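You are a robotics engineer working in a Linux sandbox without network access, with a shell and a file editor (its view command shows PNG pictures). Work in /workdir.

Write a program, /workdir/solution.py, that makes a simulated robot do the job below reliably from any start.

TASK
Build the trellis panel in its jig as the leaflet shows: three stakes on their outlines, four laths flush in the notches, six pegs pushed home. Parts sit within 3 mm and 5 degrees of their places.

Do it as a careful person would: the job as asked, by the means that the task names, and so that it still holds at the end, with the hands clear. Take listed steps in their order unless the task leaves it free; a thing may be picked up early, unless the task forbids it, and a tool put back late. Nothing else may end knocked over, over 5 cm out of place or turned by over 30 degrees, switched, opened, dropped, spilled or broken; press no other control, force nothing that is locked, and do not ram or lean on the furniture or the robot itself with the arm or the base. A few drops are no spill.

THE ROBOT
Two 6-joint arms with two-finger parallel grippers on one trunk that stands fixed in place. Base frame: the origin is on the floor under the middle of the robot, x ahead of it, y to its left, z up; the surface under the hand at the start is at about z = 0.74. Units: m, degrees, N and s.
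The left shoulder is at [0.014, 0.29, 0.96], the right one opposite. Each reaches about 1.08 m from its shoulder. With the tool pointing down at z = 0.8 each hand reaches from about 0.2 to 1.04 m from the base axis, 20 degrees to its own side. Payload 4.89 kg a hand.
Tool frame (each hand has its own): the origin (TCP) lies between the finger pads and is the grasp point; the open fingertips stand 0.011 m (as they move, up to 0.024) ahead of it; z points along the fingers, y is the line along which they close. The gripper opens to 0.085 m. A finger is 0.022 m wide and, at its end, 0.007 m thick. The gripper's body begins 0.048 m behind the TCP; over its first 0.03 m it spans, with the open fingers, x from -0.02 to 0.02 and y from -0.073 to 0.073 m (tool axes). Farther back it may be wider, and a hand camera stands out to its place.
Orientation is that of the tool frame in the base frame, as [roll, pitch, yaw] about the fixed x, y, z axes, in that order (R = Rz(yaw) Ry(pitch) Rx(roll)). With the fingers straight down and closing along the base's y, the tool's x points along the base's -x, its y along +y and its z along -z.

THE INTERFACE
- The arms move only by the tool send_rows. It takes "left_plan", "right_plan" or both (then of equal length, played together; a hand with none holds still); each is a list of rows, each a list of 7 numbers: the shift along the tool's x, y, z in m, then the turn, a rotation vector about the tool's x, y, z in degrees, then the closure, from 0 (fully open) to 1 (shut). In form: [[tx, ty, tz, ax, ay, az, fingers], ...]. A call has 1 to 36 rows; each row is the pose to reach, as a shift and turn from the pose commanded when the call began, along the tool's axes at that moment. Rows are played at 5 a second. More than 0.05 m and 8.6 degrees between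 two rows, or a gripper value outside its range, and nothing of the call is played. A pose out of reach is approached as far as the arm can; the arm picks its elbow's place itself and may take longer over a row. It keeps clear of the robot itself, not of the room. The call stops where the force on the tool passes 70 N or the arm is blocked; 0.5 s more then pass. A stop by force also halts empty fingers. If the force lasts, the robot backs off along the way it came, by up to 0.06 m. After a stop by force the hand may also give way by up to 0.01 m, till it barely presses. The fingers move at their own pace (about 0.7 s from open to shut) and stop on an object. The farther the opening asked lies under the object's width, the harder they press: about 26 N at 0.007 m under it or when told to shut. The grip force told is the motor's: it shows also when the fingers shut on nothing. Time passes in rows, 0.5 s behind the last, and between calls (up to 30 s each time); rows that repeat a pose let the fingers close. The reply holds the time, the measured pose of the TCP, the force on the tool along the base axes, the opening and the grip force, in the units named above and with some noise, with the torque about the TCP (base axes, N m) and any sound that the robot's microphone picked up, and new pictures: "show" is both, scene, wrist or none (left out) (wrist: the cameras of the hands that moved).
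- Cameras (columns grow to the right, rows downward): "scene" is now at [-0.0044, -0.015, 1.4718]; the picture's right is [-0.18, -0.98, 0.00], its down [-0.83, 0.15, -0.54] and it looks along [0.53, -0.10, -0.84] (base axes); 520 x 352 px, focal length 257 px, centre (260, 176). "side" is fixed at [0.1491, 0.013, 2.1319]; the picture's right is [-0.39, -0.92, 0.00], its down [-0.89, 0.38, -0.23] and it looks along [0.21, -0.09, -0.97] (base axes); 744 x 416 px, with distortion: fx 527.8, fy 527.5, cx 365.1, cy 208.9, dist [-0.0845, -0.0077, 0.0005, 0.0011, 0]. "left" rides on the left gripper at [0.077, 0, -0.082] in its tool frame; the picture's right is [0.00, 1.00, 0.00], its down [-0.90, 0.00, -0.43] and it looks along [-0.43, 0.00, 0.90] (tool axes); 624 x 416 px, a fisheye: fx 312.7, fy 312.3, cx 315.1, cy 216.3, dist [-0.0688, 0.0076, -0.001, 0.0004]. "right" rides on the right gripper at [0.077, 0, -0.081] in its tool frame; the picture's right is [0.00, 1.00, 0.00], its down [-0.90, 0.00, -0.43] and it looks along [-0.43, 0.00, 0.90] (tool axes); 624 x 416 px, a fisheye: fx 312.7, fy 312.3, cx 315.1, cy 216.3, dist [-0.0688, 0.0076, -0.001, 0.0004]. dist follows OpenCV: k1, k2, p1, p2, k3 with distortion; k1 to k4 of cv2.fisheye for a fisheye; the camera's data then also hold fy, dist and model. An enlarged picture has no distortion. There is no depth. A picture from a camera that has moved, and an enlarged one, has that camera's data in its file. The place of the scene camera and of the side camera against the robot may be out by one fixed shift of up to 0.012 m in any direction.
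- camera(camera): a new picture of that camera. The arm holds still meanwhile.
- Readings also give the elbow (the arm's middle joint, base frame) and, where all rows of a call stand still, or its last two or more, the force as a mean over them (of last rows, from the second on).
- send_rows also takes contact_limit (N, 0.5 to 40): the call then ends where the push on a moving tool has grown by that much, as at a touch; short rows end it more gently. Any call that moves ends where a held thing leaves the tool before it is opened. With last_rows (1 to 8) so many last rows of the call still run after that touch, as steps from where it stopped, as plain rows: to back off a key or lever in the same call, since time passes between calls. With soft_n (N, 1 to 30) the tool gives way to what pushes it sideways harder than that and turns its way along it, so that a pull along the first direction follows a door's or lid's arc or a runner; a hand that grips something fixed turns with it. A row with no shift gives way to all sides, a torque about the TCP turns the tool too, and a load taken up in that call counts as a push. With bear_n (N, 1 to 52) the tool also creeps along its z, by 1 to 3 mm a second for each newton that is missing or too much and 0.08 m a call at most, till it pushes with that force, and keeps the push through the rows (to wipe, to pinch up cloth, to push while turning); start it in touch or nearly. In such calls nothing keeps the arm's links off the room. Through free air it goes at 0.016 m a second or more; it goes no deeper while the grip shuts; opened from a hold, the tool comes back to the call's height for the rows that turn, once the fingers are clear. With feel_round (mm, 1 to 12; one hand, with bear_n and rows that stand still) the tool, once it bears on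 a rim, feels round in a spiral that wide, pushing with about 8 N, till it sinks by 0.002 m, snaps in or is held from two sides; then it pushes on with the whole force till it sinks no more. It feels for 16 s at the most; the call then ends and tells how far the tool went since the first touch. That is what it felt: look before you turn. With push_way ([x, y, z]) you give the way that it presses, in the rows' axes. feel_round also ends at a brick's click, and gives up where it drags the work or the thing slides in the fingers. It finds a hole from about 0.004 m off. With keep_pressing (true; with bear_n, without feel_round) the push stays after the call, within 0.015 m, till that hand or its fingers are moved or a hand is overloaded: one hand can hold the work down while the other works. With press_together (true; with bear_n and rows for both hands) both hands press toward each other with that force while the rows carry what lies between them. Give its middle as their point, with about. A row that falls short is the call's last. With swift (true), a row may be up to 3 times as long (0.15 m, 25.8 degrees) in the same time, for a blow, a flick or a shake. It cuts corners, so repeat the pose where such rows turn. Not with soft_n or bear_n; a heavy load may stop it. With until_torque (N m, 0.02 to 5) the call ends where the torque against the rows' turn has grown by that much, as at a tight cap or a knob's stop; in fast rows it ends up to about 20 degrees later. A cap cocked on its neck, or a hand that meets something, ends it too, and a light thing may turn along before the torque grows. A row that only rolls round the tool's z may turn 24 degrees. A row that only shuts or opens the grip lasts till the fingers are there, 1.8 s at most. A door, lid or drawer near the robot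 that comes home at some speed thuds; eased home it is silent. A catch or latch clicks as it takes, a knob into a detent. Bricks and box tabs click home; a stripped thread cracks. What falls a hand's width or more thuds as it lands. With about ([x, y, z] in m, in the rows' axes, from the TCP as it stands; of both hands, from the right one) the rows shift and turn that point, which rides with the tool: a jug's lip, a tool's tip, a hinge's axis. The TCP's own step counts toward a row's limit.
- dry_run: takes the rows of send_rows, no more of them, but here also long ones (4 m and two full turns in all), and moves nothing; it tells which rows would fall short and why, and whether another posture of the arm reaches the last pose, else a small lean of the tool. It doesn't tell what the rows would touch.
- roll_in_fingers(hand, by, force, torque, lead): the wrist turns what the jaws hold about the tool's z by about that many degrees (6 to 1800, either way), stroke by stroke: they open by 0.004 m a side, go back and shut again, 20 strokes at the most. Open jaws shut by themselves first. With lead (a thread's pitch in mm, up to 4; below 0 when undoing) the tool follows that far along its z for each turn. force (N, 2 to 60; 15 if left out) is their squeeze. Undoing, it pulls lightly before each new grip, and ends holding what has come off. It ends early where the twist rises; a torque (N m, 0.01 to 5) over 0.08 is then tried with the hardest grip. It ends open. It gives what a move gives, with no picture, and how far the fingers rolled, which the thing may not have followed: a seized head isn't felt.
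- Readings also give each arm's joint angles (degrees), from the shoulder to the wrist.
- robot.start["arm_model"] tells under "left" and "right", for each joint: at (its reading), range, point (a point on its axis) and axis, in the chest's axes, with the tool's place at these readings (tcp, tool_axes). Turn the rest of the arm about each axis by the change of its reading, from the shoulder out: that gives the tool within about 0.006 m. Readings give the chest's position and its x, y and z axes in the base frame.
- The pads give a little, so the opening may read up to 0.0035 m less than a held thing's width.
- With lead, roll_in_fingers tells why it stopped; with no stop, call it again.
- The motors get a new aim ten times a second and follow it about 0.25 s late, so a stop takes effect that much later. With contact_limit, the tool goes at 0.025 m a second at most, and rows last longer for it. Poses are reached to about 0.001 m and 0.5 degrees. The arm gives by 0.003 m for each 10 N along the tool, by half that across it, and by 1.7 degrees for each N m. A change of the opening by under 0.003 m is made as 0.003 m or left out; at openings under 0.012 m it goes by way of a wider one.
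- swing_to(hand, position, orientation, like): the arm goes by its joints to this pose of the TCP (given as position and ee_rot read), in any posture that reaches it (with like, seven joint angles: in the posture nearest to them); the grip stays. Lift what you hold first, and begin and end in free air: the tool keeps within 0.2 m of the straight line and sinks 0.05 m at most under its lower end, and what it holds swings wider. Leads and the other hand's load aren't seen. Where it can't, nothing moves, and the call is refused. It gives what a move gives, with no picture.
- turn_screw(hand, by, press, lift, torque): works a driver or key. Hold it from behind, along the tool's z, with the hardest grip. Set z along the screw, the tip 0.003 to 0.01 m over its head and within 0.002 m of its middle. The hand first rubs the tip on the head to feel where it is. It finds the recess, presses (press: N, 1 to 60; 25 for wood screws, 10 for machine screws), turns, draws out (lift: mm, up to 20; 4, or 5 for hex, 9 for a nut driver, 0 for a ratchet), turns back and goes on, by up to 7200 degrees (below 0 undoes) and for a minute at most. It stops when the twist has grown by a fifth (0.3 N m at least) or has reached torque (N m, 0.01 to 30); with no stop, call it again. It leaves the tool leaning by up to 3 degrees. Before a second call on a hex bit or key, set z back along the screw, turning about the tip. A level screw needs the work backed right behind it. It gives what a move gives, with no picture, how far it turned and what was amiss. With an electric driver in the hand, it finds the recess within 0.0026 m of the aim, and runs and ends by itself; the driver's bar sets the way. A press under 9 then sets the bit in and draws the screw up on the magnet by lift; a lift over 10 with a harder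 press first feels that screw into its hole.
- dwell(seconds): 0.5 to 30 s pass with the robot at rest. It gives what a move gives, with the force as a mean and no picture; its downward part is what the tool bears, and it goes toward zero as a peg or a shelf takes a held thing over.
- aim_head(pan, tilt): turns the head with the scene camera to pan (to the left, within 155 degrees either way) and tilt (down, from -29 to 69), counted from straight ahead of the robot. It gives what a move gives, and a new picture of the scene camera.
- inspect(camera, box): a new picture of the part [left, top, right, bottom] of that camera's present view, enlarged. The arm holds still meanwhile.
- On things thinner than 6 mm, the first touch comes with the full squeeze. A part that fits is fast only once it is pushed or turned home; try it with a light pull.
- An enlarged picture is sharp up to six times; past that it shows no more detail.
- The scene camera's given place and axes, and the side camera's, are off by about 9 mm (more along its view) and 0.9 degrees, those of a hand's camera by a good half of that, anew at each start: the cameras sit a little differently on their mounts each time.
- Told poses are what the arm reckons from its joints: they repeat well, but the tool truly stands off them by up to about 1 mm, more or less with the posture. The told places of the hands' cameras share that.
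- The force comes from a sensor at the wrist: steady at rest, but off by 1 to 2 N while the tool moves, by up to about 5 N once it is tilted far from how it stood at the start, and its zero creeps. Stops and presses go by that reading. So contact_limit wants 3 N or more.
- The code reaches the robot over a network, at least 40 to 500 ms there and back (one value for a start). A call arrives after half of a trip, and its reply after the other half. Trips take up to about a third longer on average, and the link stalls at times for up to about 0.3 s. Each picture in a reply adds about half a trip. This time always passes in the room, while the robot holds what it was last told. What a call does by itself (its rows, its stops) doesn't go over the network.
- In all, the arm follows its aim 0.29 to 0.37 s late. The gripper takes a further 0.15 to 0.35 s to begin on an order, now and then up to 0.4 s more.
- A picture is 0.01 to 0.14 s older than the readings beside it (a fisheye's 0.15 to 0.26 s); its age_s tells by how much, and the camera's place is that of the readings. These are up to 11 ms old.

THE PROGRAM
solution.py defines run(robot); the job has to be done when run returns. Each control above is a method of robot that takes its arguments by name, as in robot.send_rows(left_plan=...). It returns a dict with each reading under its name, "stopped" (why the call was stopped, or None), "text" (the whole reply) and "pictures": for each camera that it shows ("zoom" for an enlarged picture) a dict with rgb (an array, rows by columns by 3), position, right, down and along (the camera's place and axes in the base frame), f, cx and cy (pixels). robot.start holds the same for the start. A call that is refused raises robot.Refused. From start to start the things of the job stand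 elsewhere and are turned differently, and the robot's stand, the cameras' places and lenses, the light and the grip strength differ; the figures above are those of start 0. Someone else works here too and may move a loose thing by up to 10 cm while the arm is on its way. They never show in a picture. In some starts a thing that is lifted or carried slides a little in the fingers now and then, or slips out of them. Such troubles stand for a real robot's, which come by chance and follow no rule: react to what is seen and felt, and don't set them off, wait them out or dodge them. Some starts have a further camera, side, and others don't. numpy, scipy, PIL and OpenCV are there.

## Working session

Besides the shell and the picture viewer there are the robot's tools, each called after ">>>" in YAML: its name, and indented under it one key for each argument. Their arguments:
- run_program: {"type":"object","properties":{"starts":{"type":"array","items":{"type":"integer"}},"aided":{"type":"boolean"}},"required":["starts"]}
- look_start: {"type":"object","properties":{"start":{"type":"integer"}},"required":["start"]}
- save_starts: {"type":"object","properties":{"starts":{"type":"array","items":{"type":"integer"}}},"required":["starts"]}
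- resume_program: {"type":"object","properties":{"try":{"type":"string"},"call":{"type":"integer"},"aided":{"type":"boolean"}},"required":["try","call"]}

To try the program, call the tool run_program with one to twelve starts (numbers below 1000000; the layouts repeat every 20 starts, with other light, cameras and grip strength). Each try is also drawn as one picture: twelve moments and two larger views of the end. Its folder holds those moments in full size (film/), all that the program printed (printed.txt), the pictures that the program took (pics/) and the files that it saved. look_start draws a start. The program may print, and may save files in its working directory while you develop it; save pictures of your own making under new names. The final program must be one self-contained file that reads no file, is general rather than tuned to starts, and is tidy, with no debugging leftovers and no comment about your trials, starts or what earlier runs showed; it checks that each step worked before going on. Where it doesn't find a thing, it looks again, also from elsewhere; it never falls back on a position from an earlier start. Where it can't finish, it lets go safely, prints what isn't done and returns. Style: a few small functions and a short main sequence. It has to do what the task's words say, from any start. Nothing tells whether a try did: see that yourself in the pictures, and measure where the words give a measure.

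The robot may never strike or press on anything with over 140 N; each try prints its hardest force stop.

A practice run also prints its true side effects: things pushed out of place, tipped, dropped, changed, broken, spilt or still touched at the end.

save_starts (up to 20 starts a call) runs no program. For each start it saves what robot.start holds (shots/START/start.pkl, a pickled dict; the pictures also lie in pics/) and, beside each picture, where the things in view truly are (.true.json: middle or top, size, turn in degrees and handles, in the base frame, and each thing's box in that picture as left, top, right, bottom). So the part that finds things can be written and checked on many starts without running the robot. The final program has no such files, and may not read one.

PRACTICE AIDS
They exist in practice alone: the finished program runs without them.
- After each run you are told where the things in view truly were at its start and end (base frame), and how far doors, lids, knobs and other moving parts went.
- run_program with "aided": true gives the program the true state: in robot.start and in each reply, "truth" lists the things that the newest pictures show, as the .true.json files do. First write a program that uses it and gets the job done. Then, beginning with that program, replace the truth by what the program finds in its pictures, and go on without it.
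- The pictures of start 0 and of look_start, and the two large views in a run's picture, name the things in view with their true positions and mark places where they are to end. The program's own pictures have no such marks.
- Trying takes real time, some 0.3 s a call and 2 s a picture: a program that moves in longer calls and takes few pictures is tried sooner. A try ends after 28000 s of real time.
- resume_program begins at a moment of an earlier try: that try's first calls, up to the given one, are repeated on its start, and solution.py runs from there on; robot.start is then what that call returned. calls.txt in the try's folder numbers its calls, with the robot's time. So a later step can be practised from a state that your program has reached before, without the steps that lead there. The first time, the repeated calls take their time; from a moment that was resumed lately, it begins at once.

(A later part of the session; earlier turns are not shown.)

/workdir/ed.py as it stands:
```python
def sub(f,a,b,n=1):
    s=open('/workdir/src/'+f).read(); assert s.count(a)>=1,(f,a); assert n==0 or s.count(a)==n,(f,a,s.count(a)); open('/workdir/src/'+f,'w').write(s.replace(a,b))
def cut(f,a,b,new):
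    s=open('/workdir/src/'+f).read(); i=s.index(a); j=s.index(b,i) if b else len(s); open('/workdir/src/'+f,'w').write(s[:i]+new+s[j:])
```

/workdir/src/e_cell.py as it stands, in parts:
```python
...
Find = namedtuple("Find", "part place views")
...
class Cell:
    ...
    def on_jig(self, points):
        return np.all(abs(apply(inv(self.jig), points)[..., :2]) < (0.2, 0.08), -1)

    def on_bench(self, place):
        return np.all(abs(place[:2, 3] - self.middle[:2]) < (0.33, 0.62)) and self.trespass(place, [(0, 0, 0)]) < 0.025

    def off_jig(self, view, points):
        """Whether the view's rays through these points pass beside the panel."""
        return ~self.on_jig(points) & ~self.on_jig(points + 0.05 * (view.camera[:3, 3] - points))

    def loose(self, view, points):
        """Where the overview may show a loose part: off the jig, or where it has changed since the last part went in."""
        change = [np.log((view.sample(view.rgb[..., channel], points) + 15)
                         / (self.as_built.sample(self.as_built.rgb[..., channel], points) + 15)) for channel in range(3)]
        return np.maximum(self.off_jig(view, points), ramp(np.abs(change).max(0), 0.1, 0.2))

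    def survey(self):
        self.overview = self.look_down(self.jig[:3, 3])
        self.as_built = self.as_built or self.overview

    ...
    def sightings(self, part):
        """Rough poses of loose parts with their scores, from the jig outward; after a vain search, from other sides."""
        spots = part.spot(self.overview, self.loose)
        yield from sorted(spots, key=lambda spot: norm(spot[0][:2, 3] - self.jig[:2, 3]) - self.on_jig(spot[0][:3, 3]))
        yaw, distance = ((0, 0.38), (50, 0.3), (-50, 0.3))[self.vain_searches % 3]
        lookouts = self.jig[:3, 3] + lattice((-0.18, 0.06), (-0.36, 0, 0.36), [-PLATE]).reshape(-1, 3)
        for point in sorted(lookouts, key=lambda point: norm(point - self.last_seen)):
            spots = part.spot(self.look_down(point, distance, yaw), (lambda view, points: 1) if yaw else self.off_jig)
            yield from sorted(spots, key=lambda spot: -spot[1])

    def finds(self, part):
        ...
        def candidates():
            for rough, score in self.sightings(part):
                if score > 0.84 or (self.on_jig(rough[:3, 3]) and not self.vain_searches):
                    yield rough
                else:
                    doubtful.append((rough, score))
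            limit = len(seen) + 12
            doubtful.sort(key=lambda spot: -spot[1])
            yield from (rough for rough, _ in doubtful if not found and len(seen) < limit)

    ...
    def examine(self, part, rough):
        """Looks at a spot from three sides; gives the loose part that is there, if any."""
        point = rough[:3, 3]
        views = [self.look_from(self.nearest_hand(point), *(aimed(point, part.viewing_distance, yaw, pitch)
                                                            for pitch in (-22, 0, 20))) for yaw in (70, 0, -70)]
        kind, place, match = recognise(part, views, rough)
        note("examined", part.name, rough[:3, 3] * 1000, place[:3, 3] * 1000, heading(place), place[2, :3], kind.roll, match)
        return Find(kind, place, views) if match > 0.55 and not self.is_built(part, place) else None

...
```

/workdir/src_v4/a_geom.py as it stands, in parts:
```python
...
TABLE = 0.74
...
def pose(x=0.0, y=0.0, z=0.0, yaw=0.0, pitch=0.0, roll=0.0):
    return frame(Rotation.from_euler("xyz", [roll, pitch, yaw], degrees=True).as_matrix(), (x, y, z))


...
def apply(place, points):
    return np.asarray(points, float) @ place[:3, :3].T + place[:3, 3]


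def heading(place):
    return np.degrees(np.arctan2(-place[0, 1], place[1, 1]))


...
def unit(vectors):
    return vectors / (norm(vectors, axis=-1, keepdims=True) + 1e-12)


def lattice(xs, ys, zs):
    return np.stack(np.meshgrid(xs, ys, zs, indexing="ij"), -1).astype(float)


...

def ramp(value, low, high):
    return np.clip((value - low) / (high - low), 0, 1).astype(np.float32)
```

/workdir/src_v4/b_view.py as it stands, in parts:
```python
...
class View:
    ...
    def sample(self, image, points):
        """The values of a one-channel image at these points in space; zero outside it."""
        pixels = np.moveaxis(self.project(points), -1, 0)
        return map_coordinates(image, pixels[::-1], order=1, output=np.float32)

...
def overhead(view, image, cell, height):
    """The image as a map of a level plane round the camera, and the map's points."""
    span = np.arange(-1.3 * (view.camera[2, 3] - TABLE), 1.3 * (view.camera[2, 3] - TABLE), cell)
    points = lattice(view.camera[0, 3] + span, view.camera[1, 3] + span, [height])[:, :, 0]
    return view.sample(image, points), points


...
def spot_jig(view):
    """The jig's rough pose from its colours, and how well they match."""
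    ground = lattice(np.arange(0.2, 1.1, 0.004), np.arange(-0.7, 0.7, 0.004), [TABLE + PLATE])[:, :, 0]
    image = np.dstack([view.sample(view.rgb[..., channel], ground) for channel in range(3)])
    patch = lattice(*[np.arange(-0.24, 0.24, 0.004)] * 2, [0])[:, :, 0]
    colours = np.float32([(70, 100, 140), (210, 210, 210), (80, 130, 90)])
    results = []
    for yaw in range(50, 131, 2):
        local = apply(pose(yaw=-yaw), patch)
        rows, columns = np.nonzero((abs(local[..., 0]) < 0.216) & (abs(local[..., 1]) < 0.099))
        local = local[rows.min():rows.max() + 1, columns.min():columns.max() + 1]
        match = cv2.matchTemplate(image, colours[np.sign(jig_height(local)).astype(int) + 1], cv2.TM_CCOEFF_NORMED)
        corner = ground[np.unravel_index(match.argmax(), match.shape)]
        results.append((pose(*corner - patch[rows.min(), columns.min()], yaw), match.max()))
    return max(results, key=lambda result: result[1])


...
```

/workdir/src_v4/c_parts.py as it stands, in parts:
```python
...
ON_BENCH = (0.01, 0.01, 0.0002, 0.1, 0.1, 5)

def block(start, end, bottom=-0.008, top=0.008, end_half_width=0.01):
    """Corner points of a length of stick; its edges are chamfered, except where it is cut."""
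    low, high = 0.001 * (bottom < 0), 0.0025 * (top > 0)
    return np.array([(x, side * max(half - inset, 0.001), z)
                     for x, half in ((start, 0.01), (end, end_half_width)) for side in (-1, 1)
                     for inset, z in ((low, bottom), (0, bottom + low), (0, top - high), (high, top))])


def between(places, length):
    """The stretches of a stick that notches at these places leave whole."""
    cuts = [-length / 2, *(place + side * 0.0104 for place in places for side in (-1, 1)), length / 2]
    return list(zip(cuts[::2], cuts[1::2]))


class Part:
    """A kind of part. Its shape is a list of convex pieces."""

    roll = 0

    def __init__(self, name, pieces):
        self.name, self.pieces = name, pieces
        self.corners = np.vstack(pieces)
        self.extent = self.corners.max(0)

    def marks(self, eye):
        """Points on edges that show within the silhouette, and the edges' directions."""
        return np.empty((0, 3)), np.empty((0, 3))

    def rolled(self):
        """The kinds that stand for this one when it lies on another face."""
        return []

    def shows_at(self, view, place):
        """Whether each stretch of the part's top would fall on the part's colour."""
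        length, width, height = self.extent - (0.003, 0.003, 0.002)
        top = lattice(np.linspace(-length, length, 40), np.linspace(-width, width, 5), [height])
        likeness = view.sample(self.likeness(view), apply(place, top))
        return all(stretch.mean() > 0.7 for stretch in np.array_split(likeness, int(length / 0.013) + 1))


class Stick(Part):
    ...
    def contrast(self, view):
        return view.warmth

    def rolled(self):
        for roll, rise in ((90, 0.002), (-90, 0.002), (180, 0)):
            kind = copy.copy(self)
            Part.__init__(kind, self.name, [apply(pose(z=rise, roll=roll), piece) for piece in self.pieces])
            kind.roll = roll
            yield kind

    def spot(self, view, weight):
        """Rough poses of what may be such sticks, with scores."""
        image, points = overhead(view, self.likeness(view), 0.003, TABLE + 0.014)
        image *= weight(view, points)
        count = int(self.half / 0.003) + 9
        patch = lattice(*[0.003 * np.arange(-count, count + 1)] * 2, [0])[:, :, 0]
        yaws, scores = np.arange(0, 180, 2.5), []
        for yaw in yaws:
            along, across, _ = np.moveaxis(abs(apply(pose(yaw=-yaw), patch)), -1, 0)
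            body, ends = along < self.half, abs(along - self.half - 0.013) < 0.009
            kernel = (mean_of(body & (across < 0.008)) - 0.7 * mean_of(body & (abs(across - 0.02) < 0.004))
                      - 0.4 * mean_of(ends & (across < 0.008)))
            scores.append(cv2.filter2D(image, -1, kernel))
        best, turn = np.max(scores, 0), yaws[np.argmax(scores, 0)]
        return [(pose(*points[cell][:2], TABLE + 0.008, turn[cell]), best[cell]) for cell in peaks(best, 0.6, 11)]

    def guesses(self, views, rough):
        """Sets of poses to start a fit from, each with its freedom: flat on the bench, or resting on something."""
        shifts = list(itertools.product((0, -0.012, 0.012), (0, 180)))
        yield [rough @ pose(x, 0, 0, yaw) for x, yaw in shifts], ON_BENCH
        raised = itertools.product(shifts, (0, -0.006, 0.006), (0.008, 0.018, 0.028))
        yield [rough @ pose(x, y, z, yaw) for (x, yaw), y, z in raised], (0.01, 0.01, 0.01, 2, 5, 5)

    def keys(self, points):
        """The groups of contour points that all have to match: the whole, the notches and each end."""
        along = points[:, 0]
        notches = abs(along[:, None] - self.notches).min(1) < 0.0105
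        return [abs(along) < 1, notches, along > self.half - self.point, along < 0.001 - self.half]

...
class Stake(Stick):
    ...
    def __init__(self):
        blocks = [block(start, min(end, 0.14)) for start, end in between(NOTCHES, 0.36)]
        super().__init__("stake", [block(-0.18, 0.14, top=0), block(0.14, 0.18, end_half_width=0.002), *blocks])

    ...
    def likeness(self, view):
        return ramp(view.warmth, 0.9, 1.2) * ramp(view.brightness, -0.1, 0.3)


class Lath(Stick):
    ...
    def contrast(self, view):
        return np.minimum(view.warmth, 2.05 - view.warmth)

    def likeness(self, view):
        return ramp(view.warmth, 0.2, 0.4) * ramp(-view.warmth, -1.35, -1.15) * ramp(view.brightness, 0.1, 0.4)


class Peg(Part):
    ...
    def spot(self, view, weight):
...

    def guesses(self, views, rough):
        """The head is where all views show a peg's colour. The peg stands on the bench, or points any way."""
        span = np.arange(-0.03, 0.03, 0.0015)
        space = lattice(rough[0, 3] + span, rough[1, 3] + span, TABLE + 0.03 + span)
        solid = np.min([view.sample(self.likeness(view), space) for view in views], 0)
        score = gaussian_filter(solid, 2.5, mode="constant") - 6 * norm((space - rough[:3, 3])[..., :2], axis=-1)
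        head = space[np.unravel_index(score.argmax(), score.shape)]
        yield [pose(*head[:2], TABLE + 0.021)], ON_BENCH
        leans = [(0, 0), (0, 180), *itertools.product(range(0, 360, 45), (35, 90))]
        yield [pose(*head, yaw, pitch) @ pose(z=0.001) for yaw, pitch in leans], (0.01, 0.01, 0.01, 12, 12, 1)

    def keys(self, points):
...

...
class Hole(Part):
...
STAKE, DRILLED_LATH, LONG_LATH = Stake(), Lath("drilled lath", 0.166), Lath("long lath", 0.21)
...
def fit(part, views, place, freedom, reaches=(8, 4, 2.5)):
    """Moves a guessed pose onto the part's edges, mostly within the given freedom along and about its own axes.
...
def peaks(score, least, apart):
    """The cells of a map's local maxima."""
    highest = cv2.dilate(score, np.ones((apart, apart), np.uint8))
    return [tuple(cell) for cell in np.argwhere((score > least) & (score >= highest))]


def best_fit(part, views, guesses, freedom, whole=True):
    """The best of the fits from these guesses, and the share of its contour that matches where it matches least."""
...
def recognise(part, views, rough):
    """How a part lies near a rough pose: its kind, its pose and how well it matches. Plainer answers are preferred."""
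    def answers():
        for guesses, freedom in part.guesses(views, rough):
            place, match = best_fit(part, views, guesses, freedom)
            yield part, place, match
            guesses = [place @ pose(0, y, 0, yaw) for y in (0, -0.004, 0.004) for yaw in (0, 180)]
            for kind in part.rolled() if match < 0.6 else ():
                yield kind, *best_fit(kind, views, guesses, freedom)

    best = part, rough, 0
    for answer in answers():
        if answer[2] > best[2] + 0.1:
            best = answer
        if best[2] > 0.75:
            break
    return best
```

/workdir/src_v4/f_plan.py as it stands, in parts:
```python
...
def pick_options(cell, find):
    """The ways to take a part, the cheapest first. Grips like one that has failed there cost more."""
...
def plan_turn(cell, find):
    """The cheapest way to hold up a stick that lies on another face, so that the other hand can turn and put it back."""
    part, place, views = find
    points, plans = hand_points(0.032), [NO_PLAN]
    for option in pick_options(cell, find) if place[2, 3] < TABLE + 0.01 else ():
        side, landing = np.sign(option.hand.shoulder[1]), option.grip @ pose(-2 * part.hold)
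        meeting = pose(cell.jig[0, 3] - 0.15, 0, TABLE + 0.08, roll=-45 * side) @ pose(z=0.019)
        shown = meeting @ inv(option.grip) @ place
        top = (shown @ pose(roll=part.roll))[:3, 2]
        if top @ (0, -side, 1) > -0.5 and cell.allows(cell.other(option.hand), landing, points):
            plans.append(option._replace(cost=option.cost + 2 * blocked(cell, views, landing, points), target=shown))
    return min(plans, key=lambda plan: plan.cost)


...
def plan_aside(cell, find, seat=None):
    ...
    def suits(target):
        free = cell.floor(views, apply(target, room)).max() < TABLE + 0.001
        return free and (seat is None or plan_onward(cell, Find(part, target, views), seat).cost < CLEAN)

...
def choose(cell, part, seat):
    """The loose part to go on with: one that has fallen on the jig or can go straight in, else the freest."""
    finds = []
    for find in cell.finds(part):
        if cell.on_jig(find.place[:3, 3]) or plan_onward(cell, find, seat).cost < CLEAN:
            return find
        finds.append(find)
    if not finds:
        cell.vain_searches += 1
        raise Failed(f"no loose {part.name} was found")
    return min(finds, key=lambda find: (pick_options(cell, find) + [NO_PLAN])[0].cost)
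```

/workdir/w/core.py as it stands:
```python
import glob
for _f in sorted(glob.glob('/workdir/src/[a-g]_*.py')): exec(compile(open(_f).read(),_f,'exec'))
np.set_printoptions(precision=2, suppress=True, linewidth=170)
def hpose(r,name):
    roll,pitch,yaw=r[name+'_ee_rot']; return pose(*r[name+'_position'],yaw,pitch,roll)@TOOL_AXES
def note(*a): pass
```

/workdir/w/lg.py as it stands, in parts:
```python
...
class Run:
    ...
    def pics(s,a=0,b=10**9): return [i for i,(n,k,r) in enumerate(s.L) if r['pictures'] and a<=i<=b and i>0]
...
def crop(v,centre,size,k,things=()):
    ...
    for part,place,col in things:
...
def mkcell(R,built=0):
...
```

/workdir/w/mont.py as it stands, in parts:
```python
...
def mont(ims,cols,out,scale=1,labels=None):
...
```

```bash
cd /workdir/w; grep "examined\|FAILED\|DROP\|hover\|plans\|drag" ../runs/031_start49/notes.txt | awk '$1>=140 && $1<=300' | cut -c1-150; cat > t16.py <<'E'
from lg import *
import sys,time
def middle_line(self, views, rough):
    ends = []
    for side in (-1, 1):
        space = apply(rough, lattice(side * self.half * np.linspace(0.3, 0.9, 12), np.arange(-0.021, 0.021, 0.0015), np.arange(0, 0.04, 0.0015)))
        ridge = 0
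        for view in views:
            across = unit(np.cross(space - view.camera[:3, 3], rough[:3, 0]))
            inner, outer = ([view.sample(self.contrast(view), space + way * k * across) for way in (-1, 1)] for k in (0.005, 0.016))
            ridge += ramp(np.min(inner, 0) - np.max(outer, 0), 0, 0.3)
        score = gaussian_filter(ridge.mean(0), 1.5)
        ends.append(space.mean(0)[np.unravel_index(score.argmax(), score.shape)])
    x,y,z = unit(ends[1] - ends[0])
    return pose(*np.mean(ends, 0), np.degrees(np.arctan2(y,x)), -np.degrees(np.arcsin(z)))
C=[('40',400,DRILLED_LATH,(525,-21,0.5)),('40',474,LONG_LATH,None),('42',128,STAKE,(537.6,13,90)),('42',210,STAKE,(545,11.6,90)),('42',234,STAKE,(546.5,8.6,90)),('42',410,STAKE,(506.5,7,13)),('42',493,DRILLED_LATH,(634.5,127,166)),
('50',288,DRILLED_LATH,(636,127.4,2.5)),('54',296,DRILLED_LATH,(598,156.8,156)),('56',78,STAKE,(690.6,-37.8,90)),('56',170,STAKE,(623.4,-160.8,5)),('56',216,STAKE,(658.5,-158,5)),('56',252,STAKE,(622.7,-160.3,5))]
if __name__=='__main__':
  ims=[]
  for run,i,part,r in C:
    R=Run('031_start'+run); V=[R.view(k) for k in R.pics(0,i)[-3:]]
    if r is None:
        Lath.likeness=lambda s,v: ramp(v.warmth, 0.2, 0.4) * ramp(2*v.greenness-v.warmth, -1.35, -1.15) * ramp(v.brightness, 0.1, 0.4)
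        c=mkcell(R,5); o=[k for k in R.pics(0,468) if norm(R.view(k).hand_pose-R.view(468).hand_pose)<.01]; c.as_built=R.view(o[-2]); S=sorted(part.spot(R.view(468),c.loose),key=lambda s:-s[1]); print(o[-2:],[(s[0][:2,3],heading(s[0]),s[1]) for s in S]); rough=S[0][0]
    else: rough=pose(r[0]/1000,r[1]/1000,.748,r[2])
    t=time.time(); line=middle_line(part,V,rough); print(run,i,'line',line[:3,3]*1000,round(heading(line),1),line[2,0].round(2),end=' ')
    res=[]
    for kind in [part,*part.rolled()]:
        G=[line@pose(x,0,0,yaw,0,roll) for x in (0,-.012,.012) for yaw in ((0,180) if part is STAKE else (0,)) for roll in (0,-30,30)]
        pl,mt=best_fit(kind,V,G,(0.01, 0.01, 0.01, 10, 5, 5)); h=fit(kind,V,pl,(0.01, 0.01, 0.01, 10, 5, 5),(2,))[2].mean()
        res.append((h,mt,kind,pl)); print('%d/%d'%(100*mt,100*h),end=' ')
    h,mt,kind,pl=max(res,key=lambda r:r[0]+r[1]); print(kind.roll,pl[:3,3]*1000,pl[2,:3],'%.0fs'%(time.time()-t))
    ims.append(crop(V[1],pl[:3,3],300,2,[(kind,pl,(255,0,255))]))
  mont(ims,4,'a.png',0.8)
E
python t16.py
```

```text
140 !!DROP stake [14.59 91.3  53.73]
142 FAILED dropped for the test
155 examined stake [357.2  13.2 748. ] [358.16  13.45 748.02] 87.311 [-0. -0.  1.] 0 0.761
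155 plans direct:1.0,right,87,1.00,0.032
159 hover 0.955
219 examined stake [471.49 -76.38 748.  ] [470.98 -73.49 747.86] 88.561 [ 0. -0.  1.] -90 0.531
225 examined stake [ 925.65 -462.29  748.  ] [ 925.65 -462.29  748.  ] 102.5 [0. 0. 1.] 0 0
225 FAILED no loose stake was found
249 examined stake [470.48 -75.54 748.  ] [470.92 -73.37 747.85] 88.557 [ 0. -0.  1.] -90 0.562
252 plans direct:7.4,left,-91,1.00,0.028 aside:7.7,left,-91,1.00,0.028
255 hover 1.0
294 examined stake [473.69 -74.57 748.  ] [472.9  -73.58 747.99] 88.325 [ 0. -0.  1.] 0 0.768
294 plans direct:0.7,right,88,1.00,0.032
298 hover 0.974
40 400 line [525.09 -30.75 777.25] -0.4 -0.02 72/94 41/64 44/70 47/83 0 [526.7  -30.97 775.63] [-0.    0.02  1.  ] 5s
[442, 468] [(array([0.62, 0.22]), np.float64(17.5), np.float32(0.9944343)), (array([ 0.48, -0.08]), np.float64(160.0), np.float32(0.6252498))]
40 474 line [621.03 216.77 748.  ] 17.5 0.0 86/93 75/85 74/87 32/78 0 [622.17 222.48 745.74] [0.01 0.05 1.  ] 4s
42 128 line [538.35  13.   764.5 ] 90.4 0.0 34/72 23/75 79/87 36/72 -90 [536.27  17.29 763.4 ] [0.01 0.28 0.96] 9s
42 210 line [538.25  11.6  764.5 ] 90.4 0.0 16/75 28/69 77/83 45/71 -90 [536.24  17.27 763.05] [0.01 0.31 0.95] 9s
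42 234 line [538.25   8.6  764.5 ] 90.4 0.0 20/74 25/67 79/82 51/72 -90 [536.21  17.21 763.18] [0.01 0.31 0.95] 9s
42 410 line [507.01   4.81 767.5 ] 13.4 0.12 83/86 50/68 31/61 30/80 0 [507.14   5.3  768.03] [0.11 0.   0.99] 9s
42 493 line [631.96 116.81 777.25] 166.0 -0.02 80/93 28/62 29/61 27/79 0 [629.96 117.18 776.64] [0. 0. 1.] 4s
50 288 line [636.56 114.66 776.5 ] 1.6 0.0 84/94 29/61 27/58 38/80 0 [636.98 114.28 775.93] [-0.    0.01  1.  ] 4s
54 296 line [594.34 148.58 775.75] 156.0 0.02 86/91 42/67 28/61 23/75 0 [604.34 144.15 775.53] [0. 0. 1.] 5s
56 78 line [695.85 -37.8  760.75] 89.6 0.01 69/90 28/71 29/71 29/83 0 [695.47 -34.12 765.69] [0.01 0.59 0.8 ] 10s
56 170 line [ 622.88 -154.82  772.75] 5.0 0.13 81/88 26/60 38/68 48/82 0 [ 610.2  -155.52  773.69] [-0.14  0.02  0.99] 10s
56 216 line [ 657.91 -151.28  777.25] 5.4 0.09 10/53 8/46 14/32 12/53 180 [ 643.58 -152.21  767.73] [0.1  0.57 0.81] 10s
56 252 line [ 622.18 -154.32  773.5 ] 5.8 0.08 25/56 27/56 31/46 9/64 90 [ 608.96 -153.86  781.3 ] [-0.1  -0.29  0.95] 10s
```

View /workdir/w/a.png

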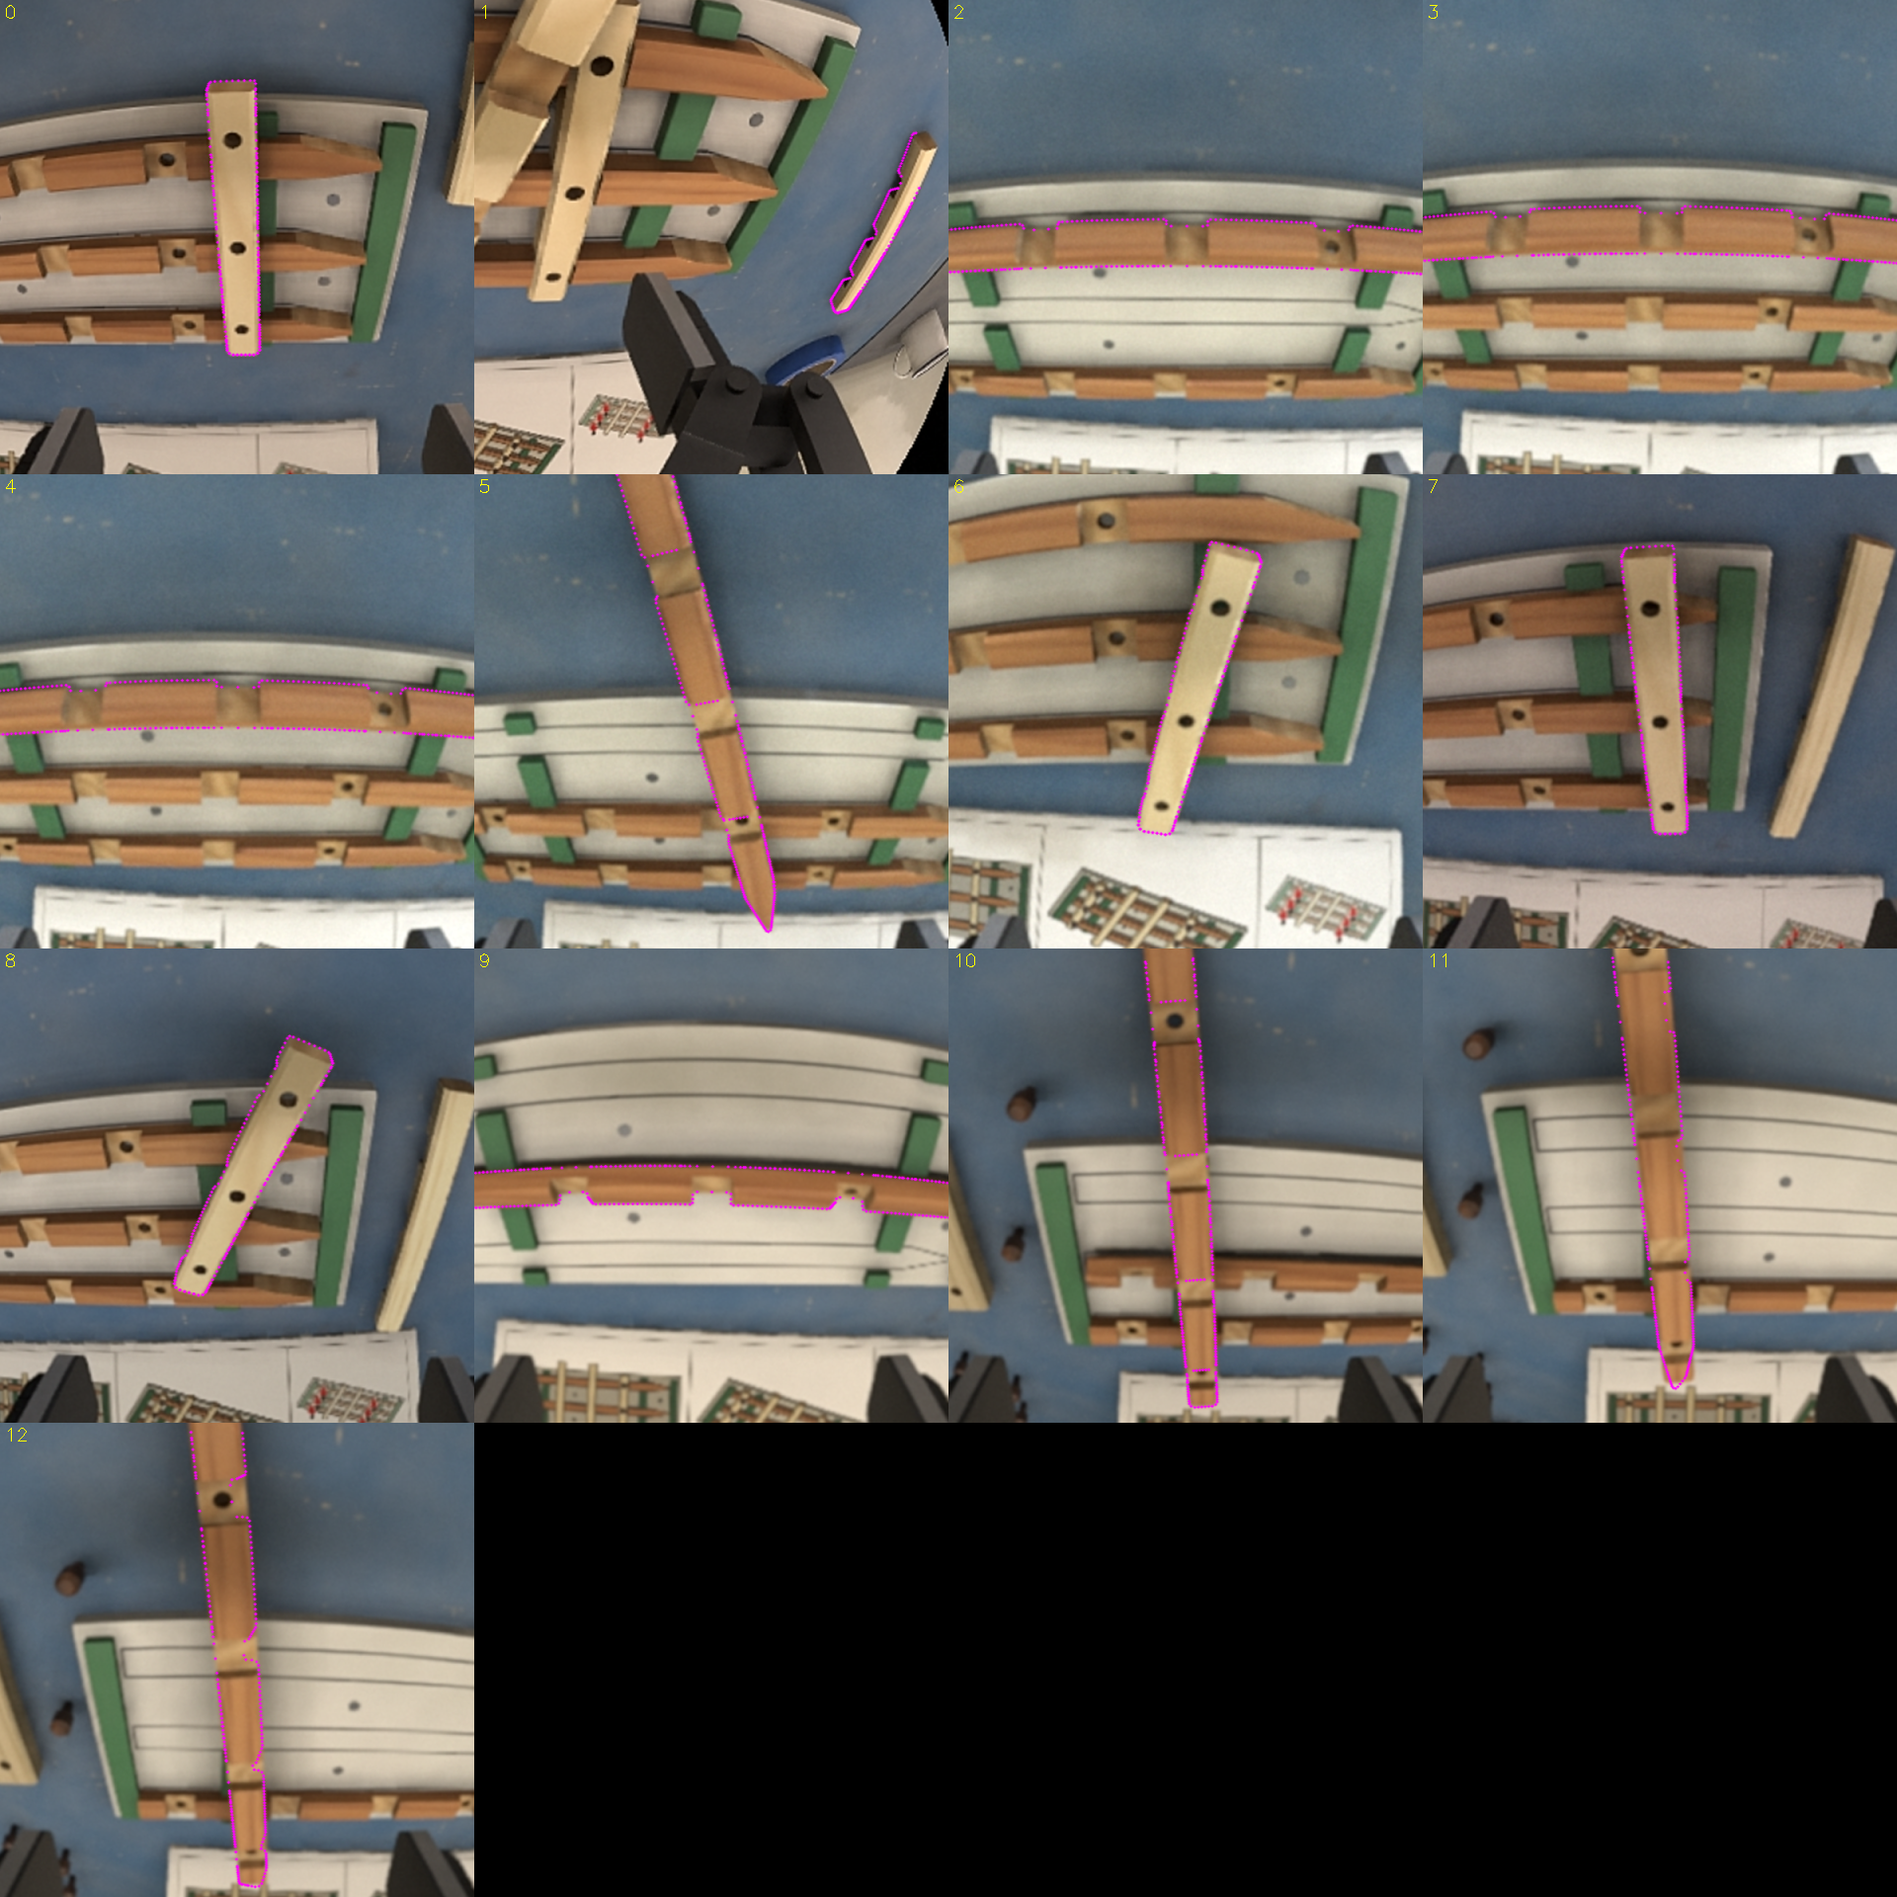

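```bash
cd /workdir; cat > /tmp/e.py <<'E'
from ed import *
cut('c_parts.py','    def guesses(self, views, rough):\n        """Sets','    def keys(self, points):\n        """The groups','''    def middle_line(self, views, rough):
        """The pose near a rough one whose two halves stand out best, in all views, from what lies beside them."""
        halves, section = [], (np.arange(-0.021, 0.021, 0.0015), np.arange(0, 0.04, 0.0015))
        for side in (-1, 1):
            space, ridge = apply(rough, lattice(side * self.half * np.linspace(0.3, 0.9, 12), *section)), 0
            for view in views:
                across = unit(np.cross(space - view.camera[:3, 3], rough[:3, 0]))
                values = [view.sample(self.contrast(view), space + k * across) for k in (-0.005, 0.005, -0.016, 0.016)]
                ridge += ramp(np.minimum(*values[:2]) - np.maximum(*values[2:]), 0, 0.3).mean(0)
            halves.append(space.mean(0)[highest(gaussian_filter(ridge, 1.5))])
        x, y, z = unit(halves[1] - halves[0])
        return pose(*np.mean(halves, 0), *np.degrees([np.arctan2(y, x), -np.arcsin(z)]))

    def guesses(self, views, rough):
        """Sets of poses to start a fit from, each with its freedom: flat on the bench, or resting on something."""
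        shifts = [pose(x, 0, 0, yaw) for x in (0, -0.012, 0.012) for yaw in (0, 180)]
        yield [rough @ shift for shift in shifts], ON_BENCH
        line = self.middle_line(views, rough)
        yield [line @ shift @ pose(roll=roll) for shift in shifts for roll in (0, -30, 30)], (0.01, 0.01, 0.01, 10, 5, 5)

''')
cut('c_parts.py','    def answers():','    best = part, rough, 0','''    answers = ((kind, *best_fit(kind, views, guesses, freedom))
               for guesses, freedom in part.guesses(views, rough) for kind in (part, *part.rolled()))
''')
sub('c_parts.py','for answer in answers():','for answer in answers:')
sub('c_parts.py','''        return ramp(view.warmth, 0.2, 0.4) * ramp(-view.warmth, -1.35, -1.15) * ramp(view.brightness, 0.1, 0.4)''','''        unstained = ramp(2 * view.greenness - view.warmth, -1.35, -1.15)
        return unstained * ramp(view.warmth, 0.2, 0.4) * ramp(view.brightness, 0, 0.3)''')
sub('a_geom.py','def ramp(','''def highest(score):
    return np.unravel_index(score.argmax(), score.shape)


def ramp(''')
sub('b_view.py','np.unravel_index(match.argmax(), match.shape)','highest(match)')
sub('b_view.py','np.unravel_index(score.argmax(), score.shape)','highest(score)')
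sub('c_parts.py','np.unravel_index(score.argmax(), score.shape)','highest(score)')
sub('c_parts.py','''    highest = cv2.dilate(score, np.ones((apart, apart), np.uint8))
    return [tuple(cell) for cell in np.argwhere((score > least) & (score >= highest))]''','''    around = cv2.dilate(score, np.ones((apart, apart), np.uint8))
    return [tuple(cell) for cell in np.argwhere((score > least) & (score >= around))]''')
cut('e_cell.py','        change = [np.log','    def survey','''        colour = view.sample(view.warmth, points) - self.as_built.sample(self.as_built.warmth, points)
        light = view.sample(view.brightness, points) - self.as_built.sample(self.as_built.brightness, points)
        return np.max([self.off_jig(view, points), ramp(abs(colour), 0.1, 0.2), ramp(abs(light), 0.5, 0.7)], 0)

''')
E
PYTHONPATH=. python /tmp/e.py; cd w; cat > t17.py <<'E'
from lg import *
R=Run('031_start40'); c=mkcell(R,5); c.as_built=R.view(442); v=R.view(468)
S=sorted(LONG_LATH.spot(v,c.loose),key=lambda s:-s[1]); print([(s[0][:2,3],heading(s[0]),s[1]) for s in S])
im,p=overhead(v,LONG_LATH.likeness(v),0.003,TABLE+.014); w=c.loose(v,p)
ims=[np.uint8(255*cv2.resize(np.float32(x[90:240,80:230]),None,fx=4,fy=4)) for x in (im,w,im*w)]
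V=[R.view(k) for k in R.pics(0,474)[-3:]]
k,pl,mt=recognise(LONG_LATH,V,S[1][0]); print(k.roll,pl[:3,3],pl[2,:3],mt)
ims.append(crop(V[1],pl[:3,3],300,2,[(k,pl,(255,0,255))]))
R=Run('031_start49'); V=[R.view(k) for k in R.pics(0,219)[-3:]]
k,pl,mt=recognise(STAKE,V,pose(.4715,-.0764,.748,87.5)); print(k.roll,pl[:3,3],pl[2,:3],mt)
pl,pts,h=fit(k,V,pl,ON_BENCH,(2,)); print([h[g].mean() for g in k.keys(pts)])
for v,x in((V[1],.165),(V[0],.165),(V[2],-.165),(V[1],0)): ims.append(crop(v,apply(pl,(x,0,0)),100,6,[(k,pl,(255,0,255))]))
mont(ims,4,'a.png',0.75)
E
python t17.py
```

```text
[(array([0.62, 0.22]), np.float64(17.5), np.float32(0.9915086)), (array([ 0.48, -0.09]), np.float64(160.0), np.float32(0.8354946)), (array([0.78, 0.08]), np.float64(37.5), np.float32(0.66692966))]
180 [ 0.49 -0.09  0.78] [-0.    0.14  0.99] 0.6902654867256637
-90 [ 0.47 -0.07  0.75] [ 0. -0.  1.] 0.5161290322580645
[np.float64(0.8435689455388181), np.float64(0.8592592592592593), np.float64(0.5), np.float64(0.9642857142857143)]
```

View /workdir/w/a.png

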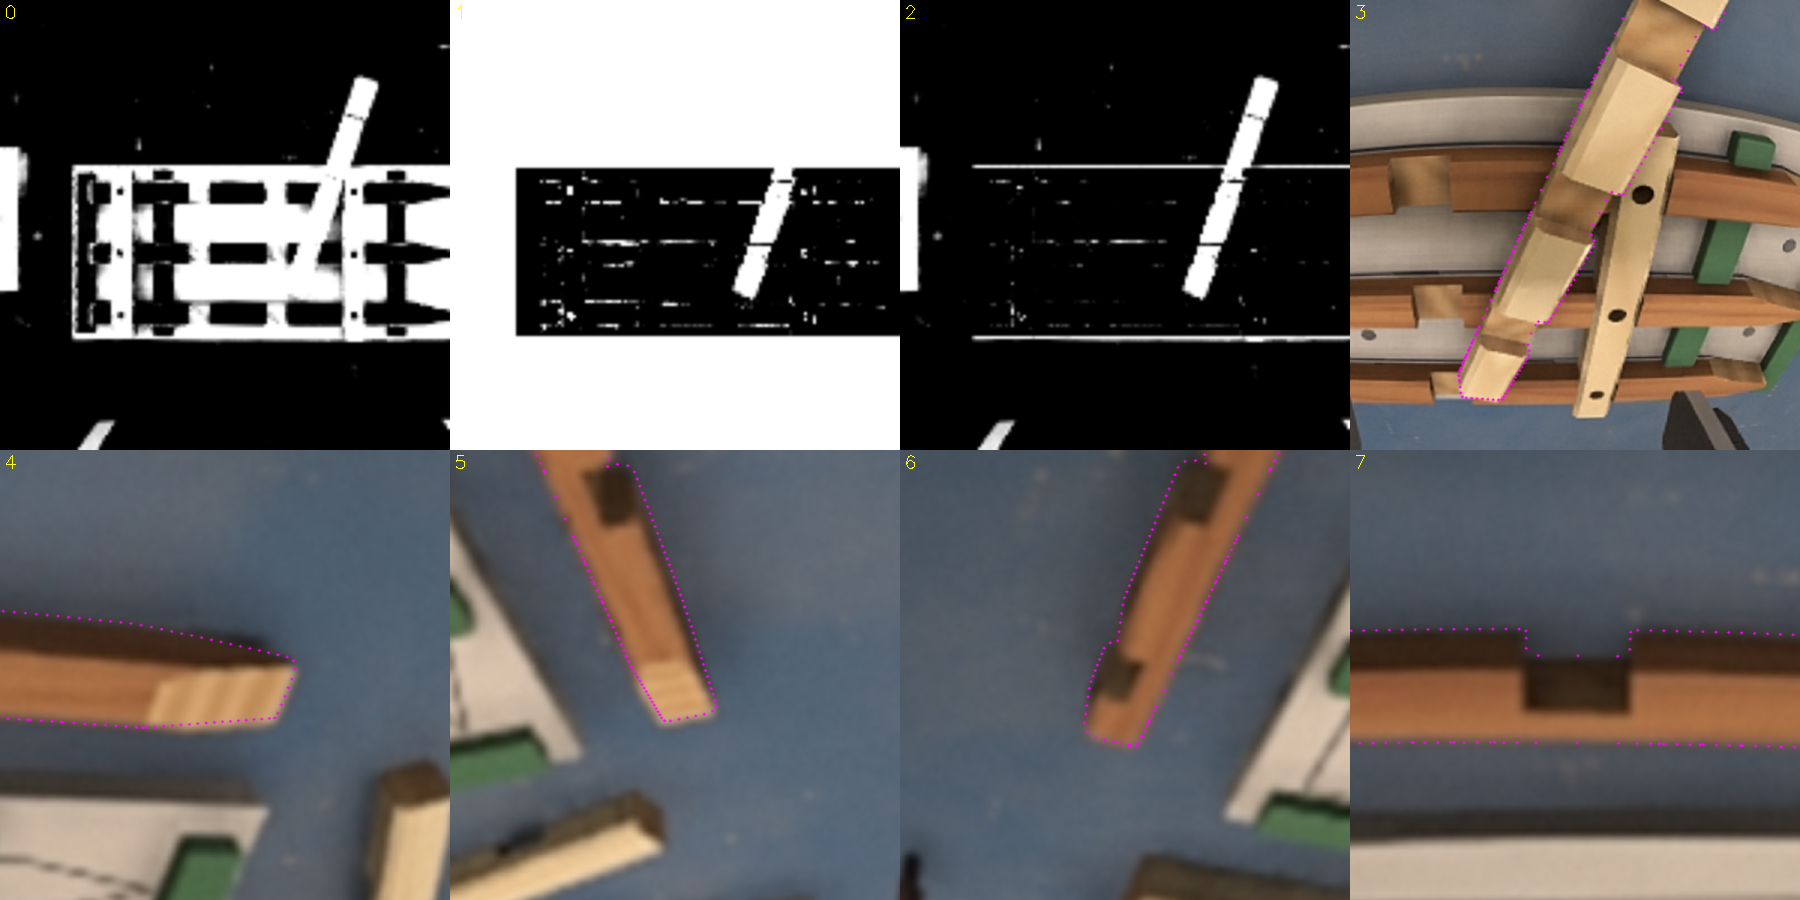

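```bash
cd /workdir; cat > /tmp/e.py <<'E'
from ed import *
cut('c_parts.py','    def rolled(self):\n        """The kinds','    def shows_at','')
cut('c_parts.py','    def rolled(self):','    def spot(','''    def rolled(self, roll):
        """The kind that stands for this one when it is rolled about its length."""
        kind = copy.copy(self)
        rise = -self.depth - apply(pose(roll=roll), self.corners)[:, 2].min()
        Part.__init__(kind, self.name, [apply(pose(z=rise, roll=roll), piece) for piece in self.pieces], roll)
        return kind

''')
sub('c_parts.py','''    roll = 0

    def __init__(self, name, pieces):
        self.name, self.pieces = name, pieces''','''    def __init__(self, name, pieces, roll=0):
        self.name, self.pieces, self.roll = name, pieces, roll''')
cut('c_parts.py','''        """Sets of poses to start a fit from''','''    def keys(self, points):\n        """The groups''','''        """Kinds with poses to start a fit from and their freedom: flat on the bench, or resting on something."""
        shifts = [pose(x, 0, 0, yaw) for x in (0, -0.012, 0.012) for yaw in (0, 180)]
        for roll in (0, 90, -90, 180):
            yield self.rolled(roll), [rough @ shift for shift in shifts], ON_BENCH
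        line = self.middle_line(views, rough)
        for roll in (0, 90, -90, 180, 30, -30, 60, -60, 120, -120, 150, -150):
            yield self.rolled(roll), [line @ shift for shift in shifts], (0.01, 0.01, 0.01, 3, 5, 5)

''')
sub('c_parts.py','yield [pose(*head[:2]','yield self, [pose(*head[:2]')
sub('c_parts.py','yield [pose(*head, yaw','yield self, [pose(*head, yaw')
cut('c_parts.py','    answers = (','',"""    best = part, rough, 0
    for kind, guesses, freedom in part.guesses(views, rough):
        place, match = best_fit(kind, views, guesses, freedom)
        if match > best[2] + 0.1:
            best = kind, place, match
        if best[2] > 0.75:
            break
    return best
""")
sub('e_cell.py','if match > 0.55 and not','if match > 0.45 and not')
sub('e_cell.py','''    def on_bench(self''','''    def reaches_jig(self, part, place):
        return self.on_jig(apply(place, part.corners)).any()

    def on_bench(self''')
sub('e_cell.py',"- self.on_jig(spot[0][:3, 3]))","- self.reaches_jig(part, spot[0]))")
sub('e_cell.py',"(self.on_jig(rough[:3, 3]) and","(self.reaches_jig(part, rough) and")
sub('f_plan.py',"if cell.on_jig(find.place[:3, 3]) or","if cell.reaches_jig(part, find.place) or")
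sub('f_plan.py',"if place[2, 3] < TABLE + 0.01 else ():","if place[2, 3] < TABLE + 0.01 and part.roll % 90 == 0 else ():")
sub('f_plan.py',"(seat is None or plan_onward","(seat is None or part.roll % 90 or plan_onward")
E
PYTHONPATH=. python /tmp/e.py; cd w; cat > t18.py <<'E'
from t16 import *
for run,i,part,r in C+[('49',219,STAKE,(471.5,-76.4,87.5))]:
    R=Run('031_start'+run); V=[R.view(k) for k in R.pics(0,i)[-3:]]; r=r or (482,-87,160); t=time.time()
    k,pl,mt=recognise(part,V,pose(r[0]/1000,r[1]/1000,.748,r[2])); c=mkcell(R,{STAKE:1,DRILLED_LATH:4,LONG_LATH:5}[part]); o=pick_options(c,Find(k,pl,V))
    print(run,i,k.roll,pl[:3,3]*1000,pl[2,:3],'%.2f %.0fs'%(mt,time.time()-t),[round(x.cost,1) for x in o[:2]])
E
python t18.py;  grep "examined\|FAILED\|DROP\|hover\|plans\|drag" ../runs/031_start49/notes.txt | awk '$1>=827 && $1<=1060' | cut -c1-130
```

```text
40 400 0 [526.69 -30.97 775.62] [ 0.   -0.02  1.  ] 0.73 15s [np.float64(0.0), np.float64(0.0)]
40 474 180 [486.8  -89.35 775.4 ] [ 0.   -0.11  0.99] 0.71 16s [np.float64(0.1), np.float64(0.1)]
42 128 -90 [536.5   17.28 763.31] [0.   0.23 0.97] 0.74 17s [np.float64(0.4), np.float64(0.4)]
42 210 -90 [536.54  17.23 762.99] [0.01 0.24 0.97] 0.80 8s [np.float64(0.4), np.float64(0.4)]
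42 234 -90 [536.48  17.21 763.32] [0.01 0.23 0.97] 0.84 8s [np.float64(0.4), np.float64(0.4)]
42 410 0 [507.14   5.31 768.06] [ 0.11 -0.01  0.99] 0.83 6s [np.float64(0.1), np.float64(0.1)]
42 493 0 [629.96 117.18 776.65] [ 0. -0.  1.] 0.79 5s [np.float64(0.1), np.float64(0.1)]
50 288 0 [636.97 114.28 775.93] [ 0.   -0.01  1.  ] 0.85 5s [np.float64(0.0), np.float64(0.0)]
54 296 0 [604.34 144.16 775.54] [ 0.   -0.02  1.  ] 0.86 4s [np.float64(0.1), np.float64(0.1)]
56 78 30 [695.17 -34.13 762.25] [0.01 0.09 1.  ] 0.70 18s [np.float64(0.4), np.float64(0.4)]
56 170 0 [ 610.19 -155.51  773.69] [-0.14  0.02  0.99] 0.82 6s [np.float64(0.6), np.float64(0.7)]
56 216 0 [ 670.18 -149.84  774.16] [-0.1  -0.01  0.99] 0.23 21s [np.float64(0.0), np.float64(0.0)]
56 252 120 [ 609.2  -154.69  781.07] [-0.09 -0.15  0.98] 0.43 22s [np.float64(0.0), np.float64(0.3)]
49 219 -120 [471.32 -73.69 747.47] [0.   0.14 0.99] 0.62 20s [np.float64(0.4), np.float64(0.4)]
827 !!DROP peg [27.79 12.11 63.88]
829 FAILED dropped for the test
838 examined peg [572.85 -47.71 754.  ] [571.43 -51.5  758.98] -107.276 [-1.   -0.   -0.02] 0 0.759
842 plans
842 drag [ -6.   -10.39   0.  ]
861 examined peg [566.09 -58.97 754.  ] [565.42 -60.79 758.58] -107.572 [-1.   -0.   -0.01] 0 0.963
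865 plans
865 drag [ 0. 12.  0.]
884 examined peg [565.61 -48.41 754.  ] [565.97 -49.23 758.7 ] -107.062 [-1.   -0.01 -0.04] 0 0.796
888 plans
888 drag [ -0. -12.   0.]
907 examined peg [561.51 -54.92 754.  ] [563.31 -56.94 758.67] -107.118 [-1.    0.    0.01] 0 0.962
911 plans
911 drag [  6.   -10.39   0.  ]
930 examined peg [575.39 -56.82 754.  ] [573.22 -59.5  759.02] -110.101 [-1.  0. -0.] 0 0.87
934 plans
934 drag [-12.   0.   0.]
953 examined peg [569.51 -51.85 754.  ] [566.17 -56.55 758.65] -106.216 [-1.   -0.02 -0.01] 0 0.944
957 plans
957 drag [ -0. -12.   0.]
976 examined peg [567.14 -67.54 754.  ] [566.47 -68.19 758.74] -106.487 [-1.    0.    0.01] 0 0.885
980 plans
980 drag [ 0. 12.  0.]
999 examined peg [566.26 -57.63 754.  ] [567.1  -56.06 758.68] -106.345 [-1.   -0.01 -0.  ] 0 0.943
1003 plans
1003 drag [ -0. -12.   0.]
1022 examined peg [552.05 -28.69 754.  ] [533.27 -44.35 761.04] 0.034 [ 0. -0.  1.] 0 0.187
1028 examined peg [ 729.05 -276.19  754.  ] [ 734.03 -278.64  746.58] 26.325 [-1.   -0.   -0.01] 0 0.944
1038 examined peg [ 762.88 -473.96  754.  ] [ 755.3  -474.2   760.96] -2.687 [0. 0. 1.] 0 0.952
1038 plans direct:0.1,right,15,1.00,0.026
1041 hover 1.0
```

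```bash
cd /workdir; cat > /tmp/e.py <<'E'
from ed import *
cut('c_parts.py','def block(','def between','''def block(start, end, bottom=-0.008, top=0.008):
    """Corner points of a length of stick; its edges are chamfered, except where it is cut."""
    low, high = 0.001 * (bottom < 0), 0.0025 * (top > 0)
    return np.array([(x, side * (0.01 - inset), z) for x in (start, end) for side in (-1, 1)
                     for inset, z in ((low, bottom), (0, bottom + low), (0, top - high), (high, top))])


''')
sub('c_parts.py','''        super().__init__("stake", [block(-0.18, 0.14, top=0), block(0.14, 0.18, end_half_width=0.002), *blocks])''','''        point = [(x, y, z) for x, half in ((0.1525, 0.0075), (0.18, 0.002)) for y in (-half, half) for z in (-0.008, 0.008)]
        super().__init__("stake", [block(-0.18, 0.14, top=0), np.vstack([block(0.139, 0.14), point]), *blocks])''')
E
PYTHONPATH=. python /tmp/e.py; cd w; cat > t19.py <<'E'
from lg import *
import re,sys
def shares(k,V,pl):
    pl=best_fit(k,V,[pl],ON_BENCH)[0]; pl,pts,h=fit(k,V,pl,ON_BENCH,(2,)); return np.array([h[g].mean() for g in k.keys(pts)])
R=Run('031_start49'); V=[R.view(k) for k in R.pics(0,219)[-3:]]; print(shares(STAKE.rolled(-90),V,pose(.471,-.0735,.748,88.56)))
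for run in ('019_start24','019_start35','019_start26','031_start50','031_start42','019_start39'):
    R=Run(run)
    for l in open(R.dir+'/notes.txt'):
        m=re.match(r'(\d+) examined (stake) \[(.*?)\] \[(.*?)\] (\S+) .* (\S+)$',l.strip())
        if not m or float(m[6])<0.55: continue
        p=np.array(m[4].split(),float)/1000
        if p[2]>.75: continue
        V=[R.view(k) for k in R.pics(0,int(m[1]))[-3:]]; print(m[6][:4],shares(STAKE,V,pose(*p,float(m[5]))),end=' ')
    print()
E
python t19.py
```

```text
[0.86 0.86 0.71 0.94]
0.78 [0.84 0.8  1.   1.  ] 0.68 [0.74 0.79 1.   1.  ] 0.78 [0.81 0.79 1.   1.  ] 
0.83 [0.77 0.8  1.   1.  ] 0.80 [0.87 0.83 1.   0.92] 0.71 [0.74 0.75 1.   1.  ] 
0.63 [0.74 0.78 1.   1.  ] 0.83 [0.86 0.81 1.   0.93] 0.75 [0.88 0.86 1.   1.  ] 0.82 [0.85 0.78 1.   0.89] 
0.73 [0.82 0.79 1.   1.  ] 0.78 [0.8  0.84 1.   1.  ] 0.73 [0.77 0.71 1.   1.  ] 
0.79 [0.86 0.81 1.   1.  ] 0.83 [0.83 0.84 1.   1.  ] 0.77 [0.93 0.78 1.   1.  ] 0.87 [0.53 0.29 0.47 0.53] 0.80 [0.86 0.82 1.   1.  ] 
0.69 [0.79 0.86 1.   1.  ] 0.82 [0.77 0.81 1.   1.  ] 0.91 [0.78 0.85 1.   1.  ] 
```

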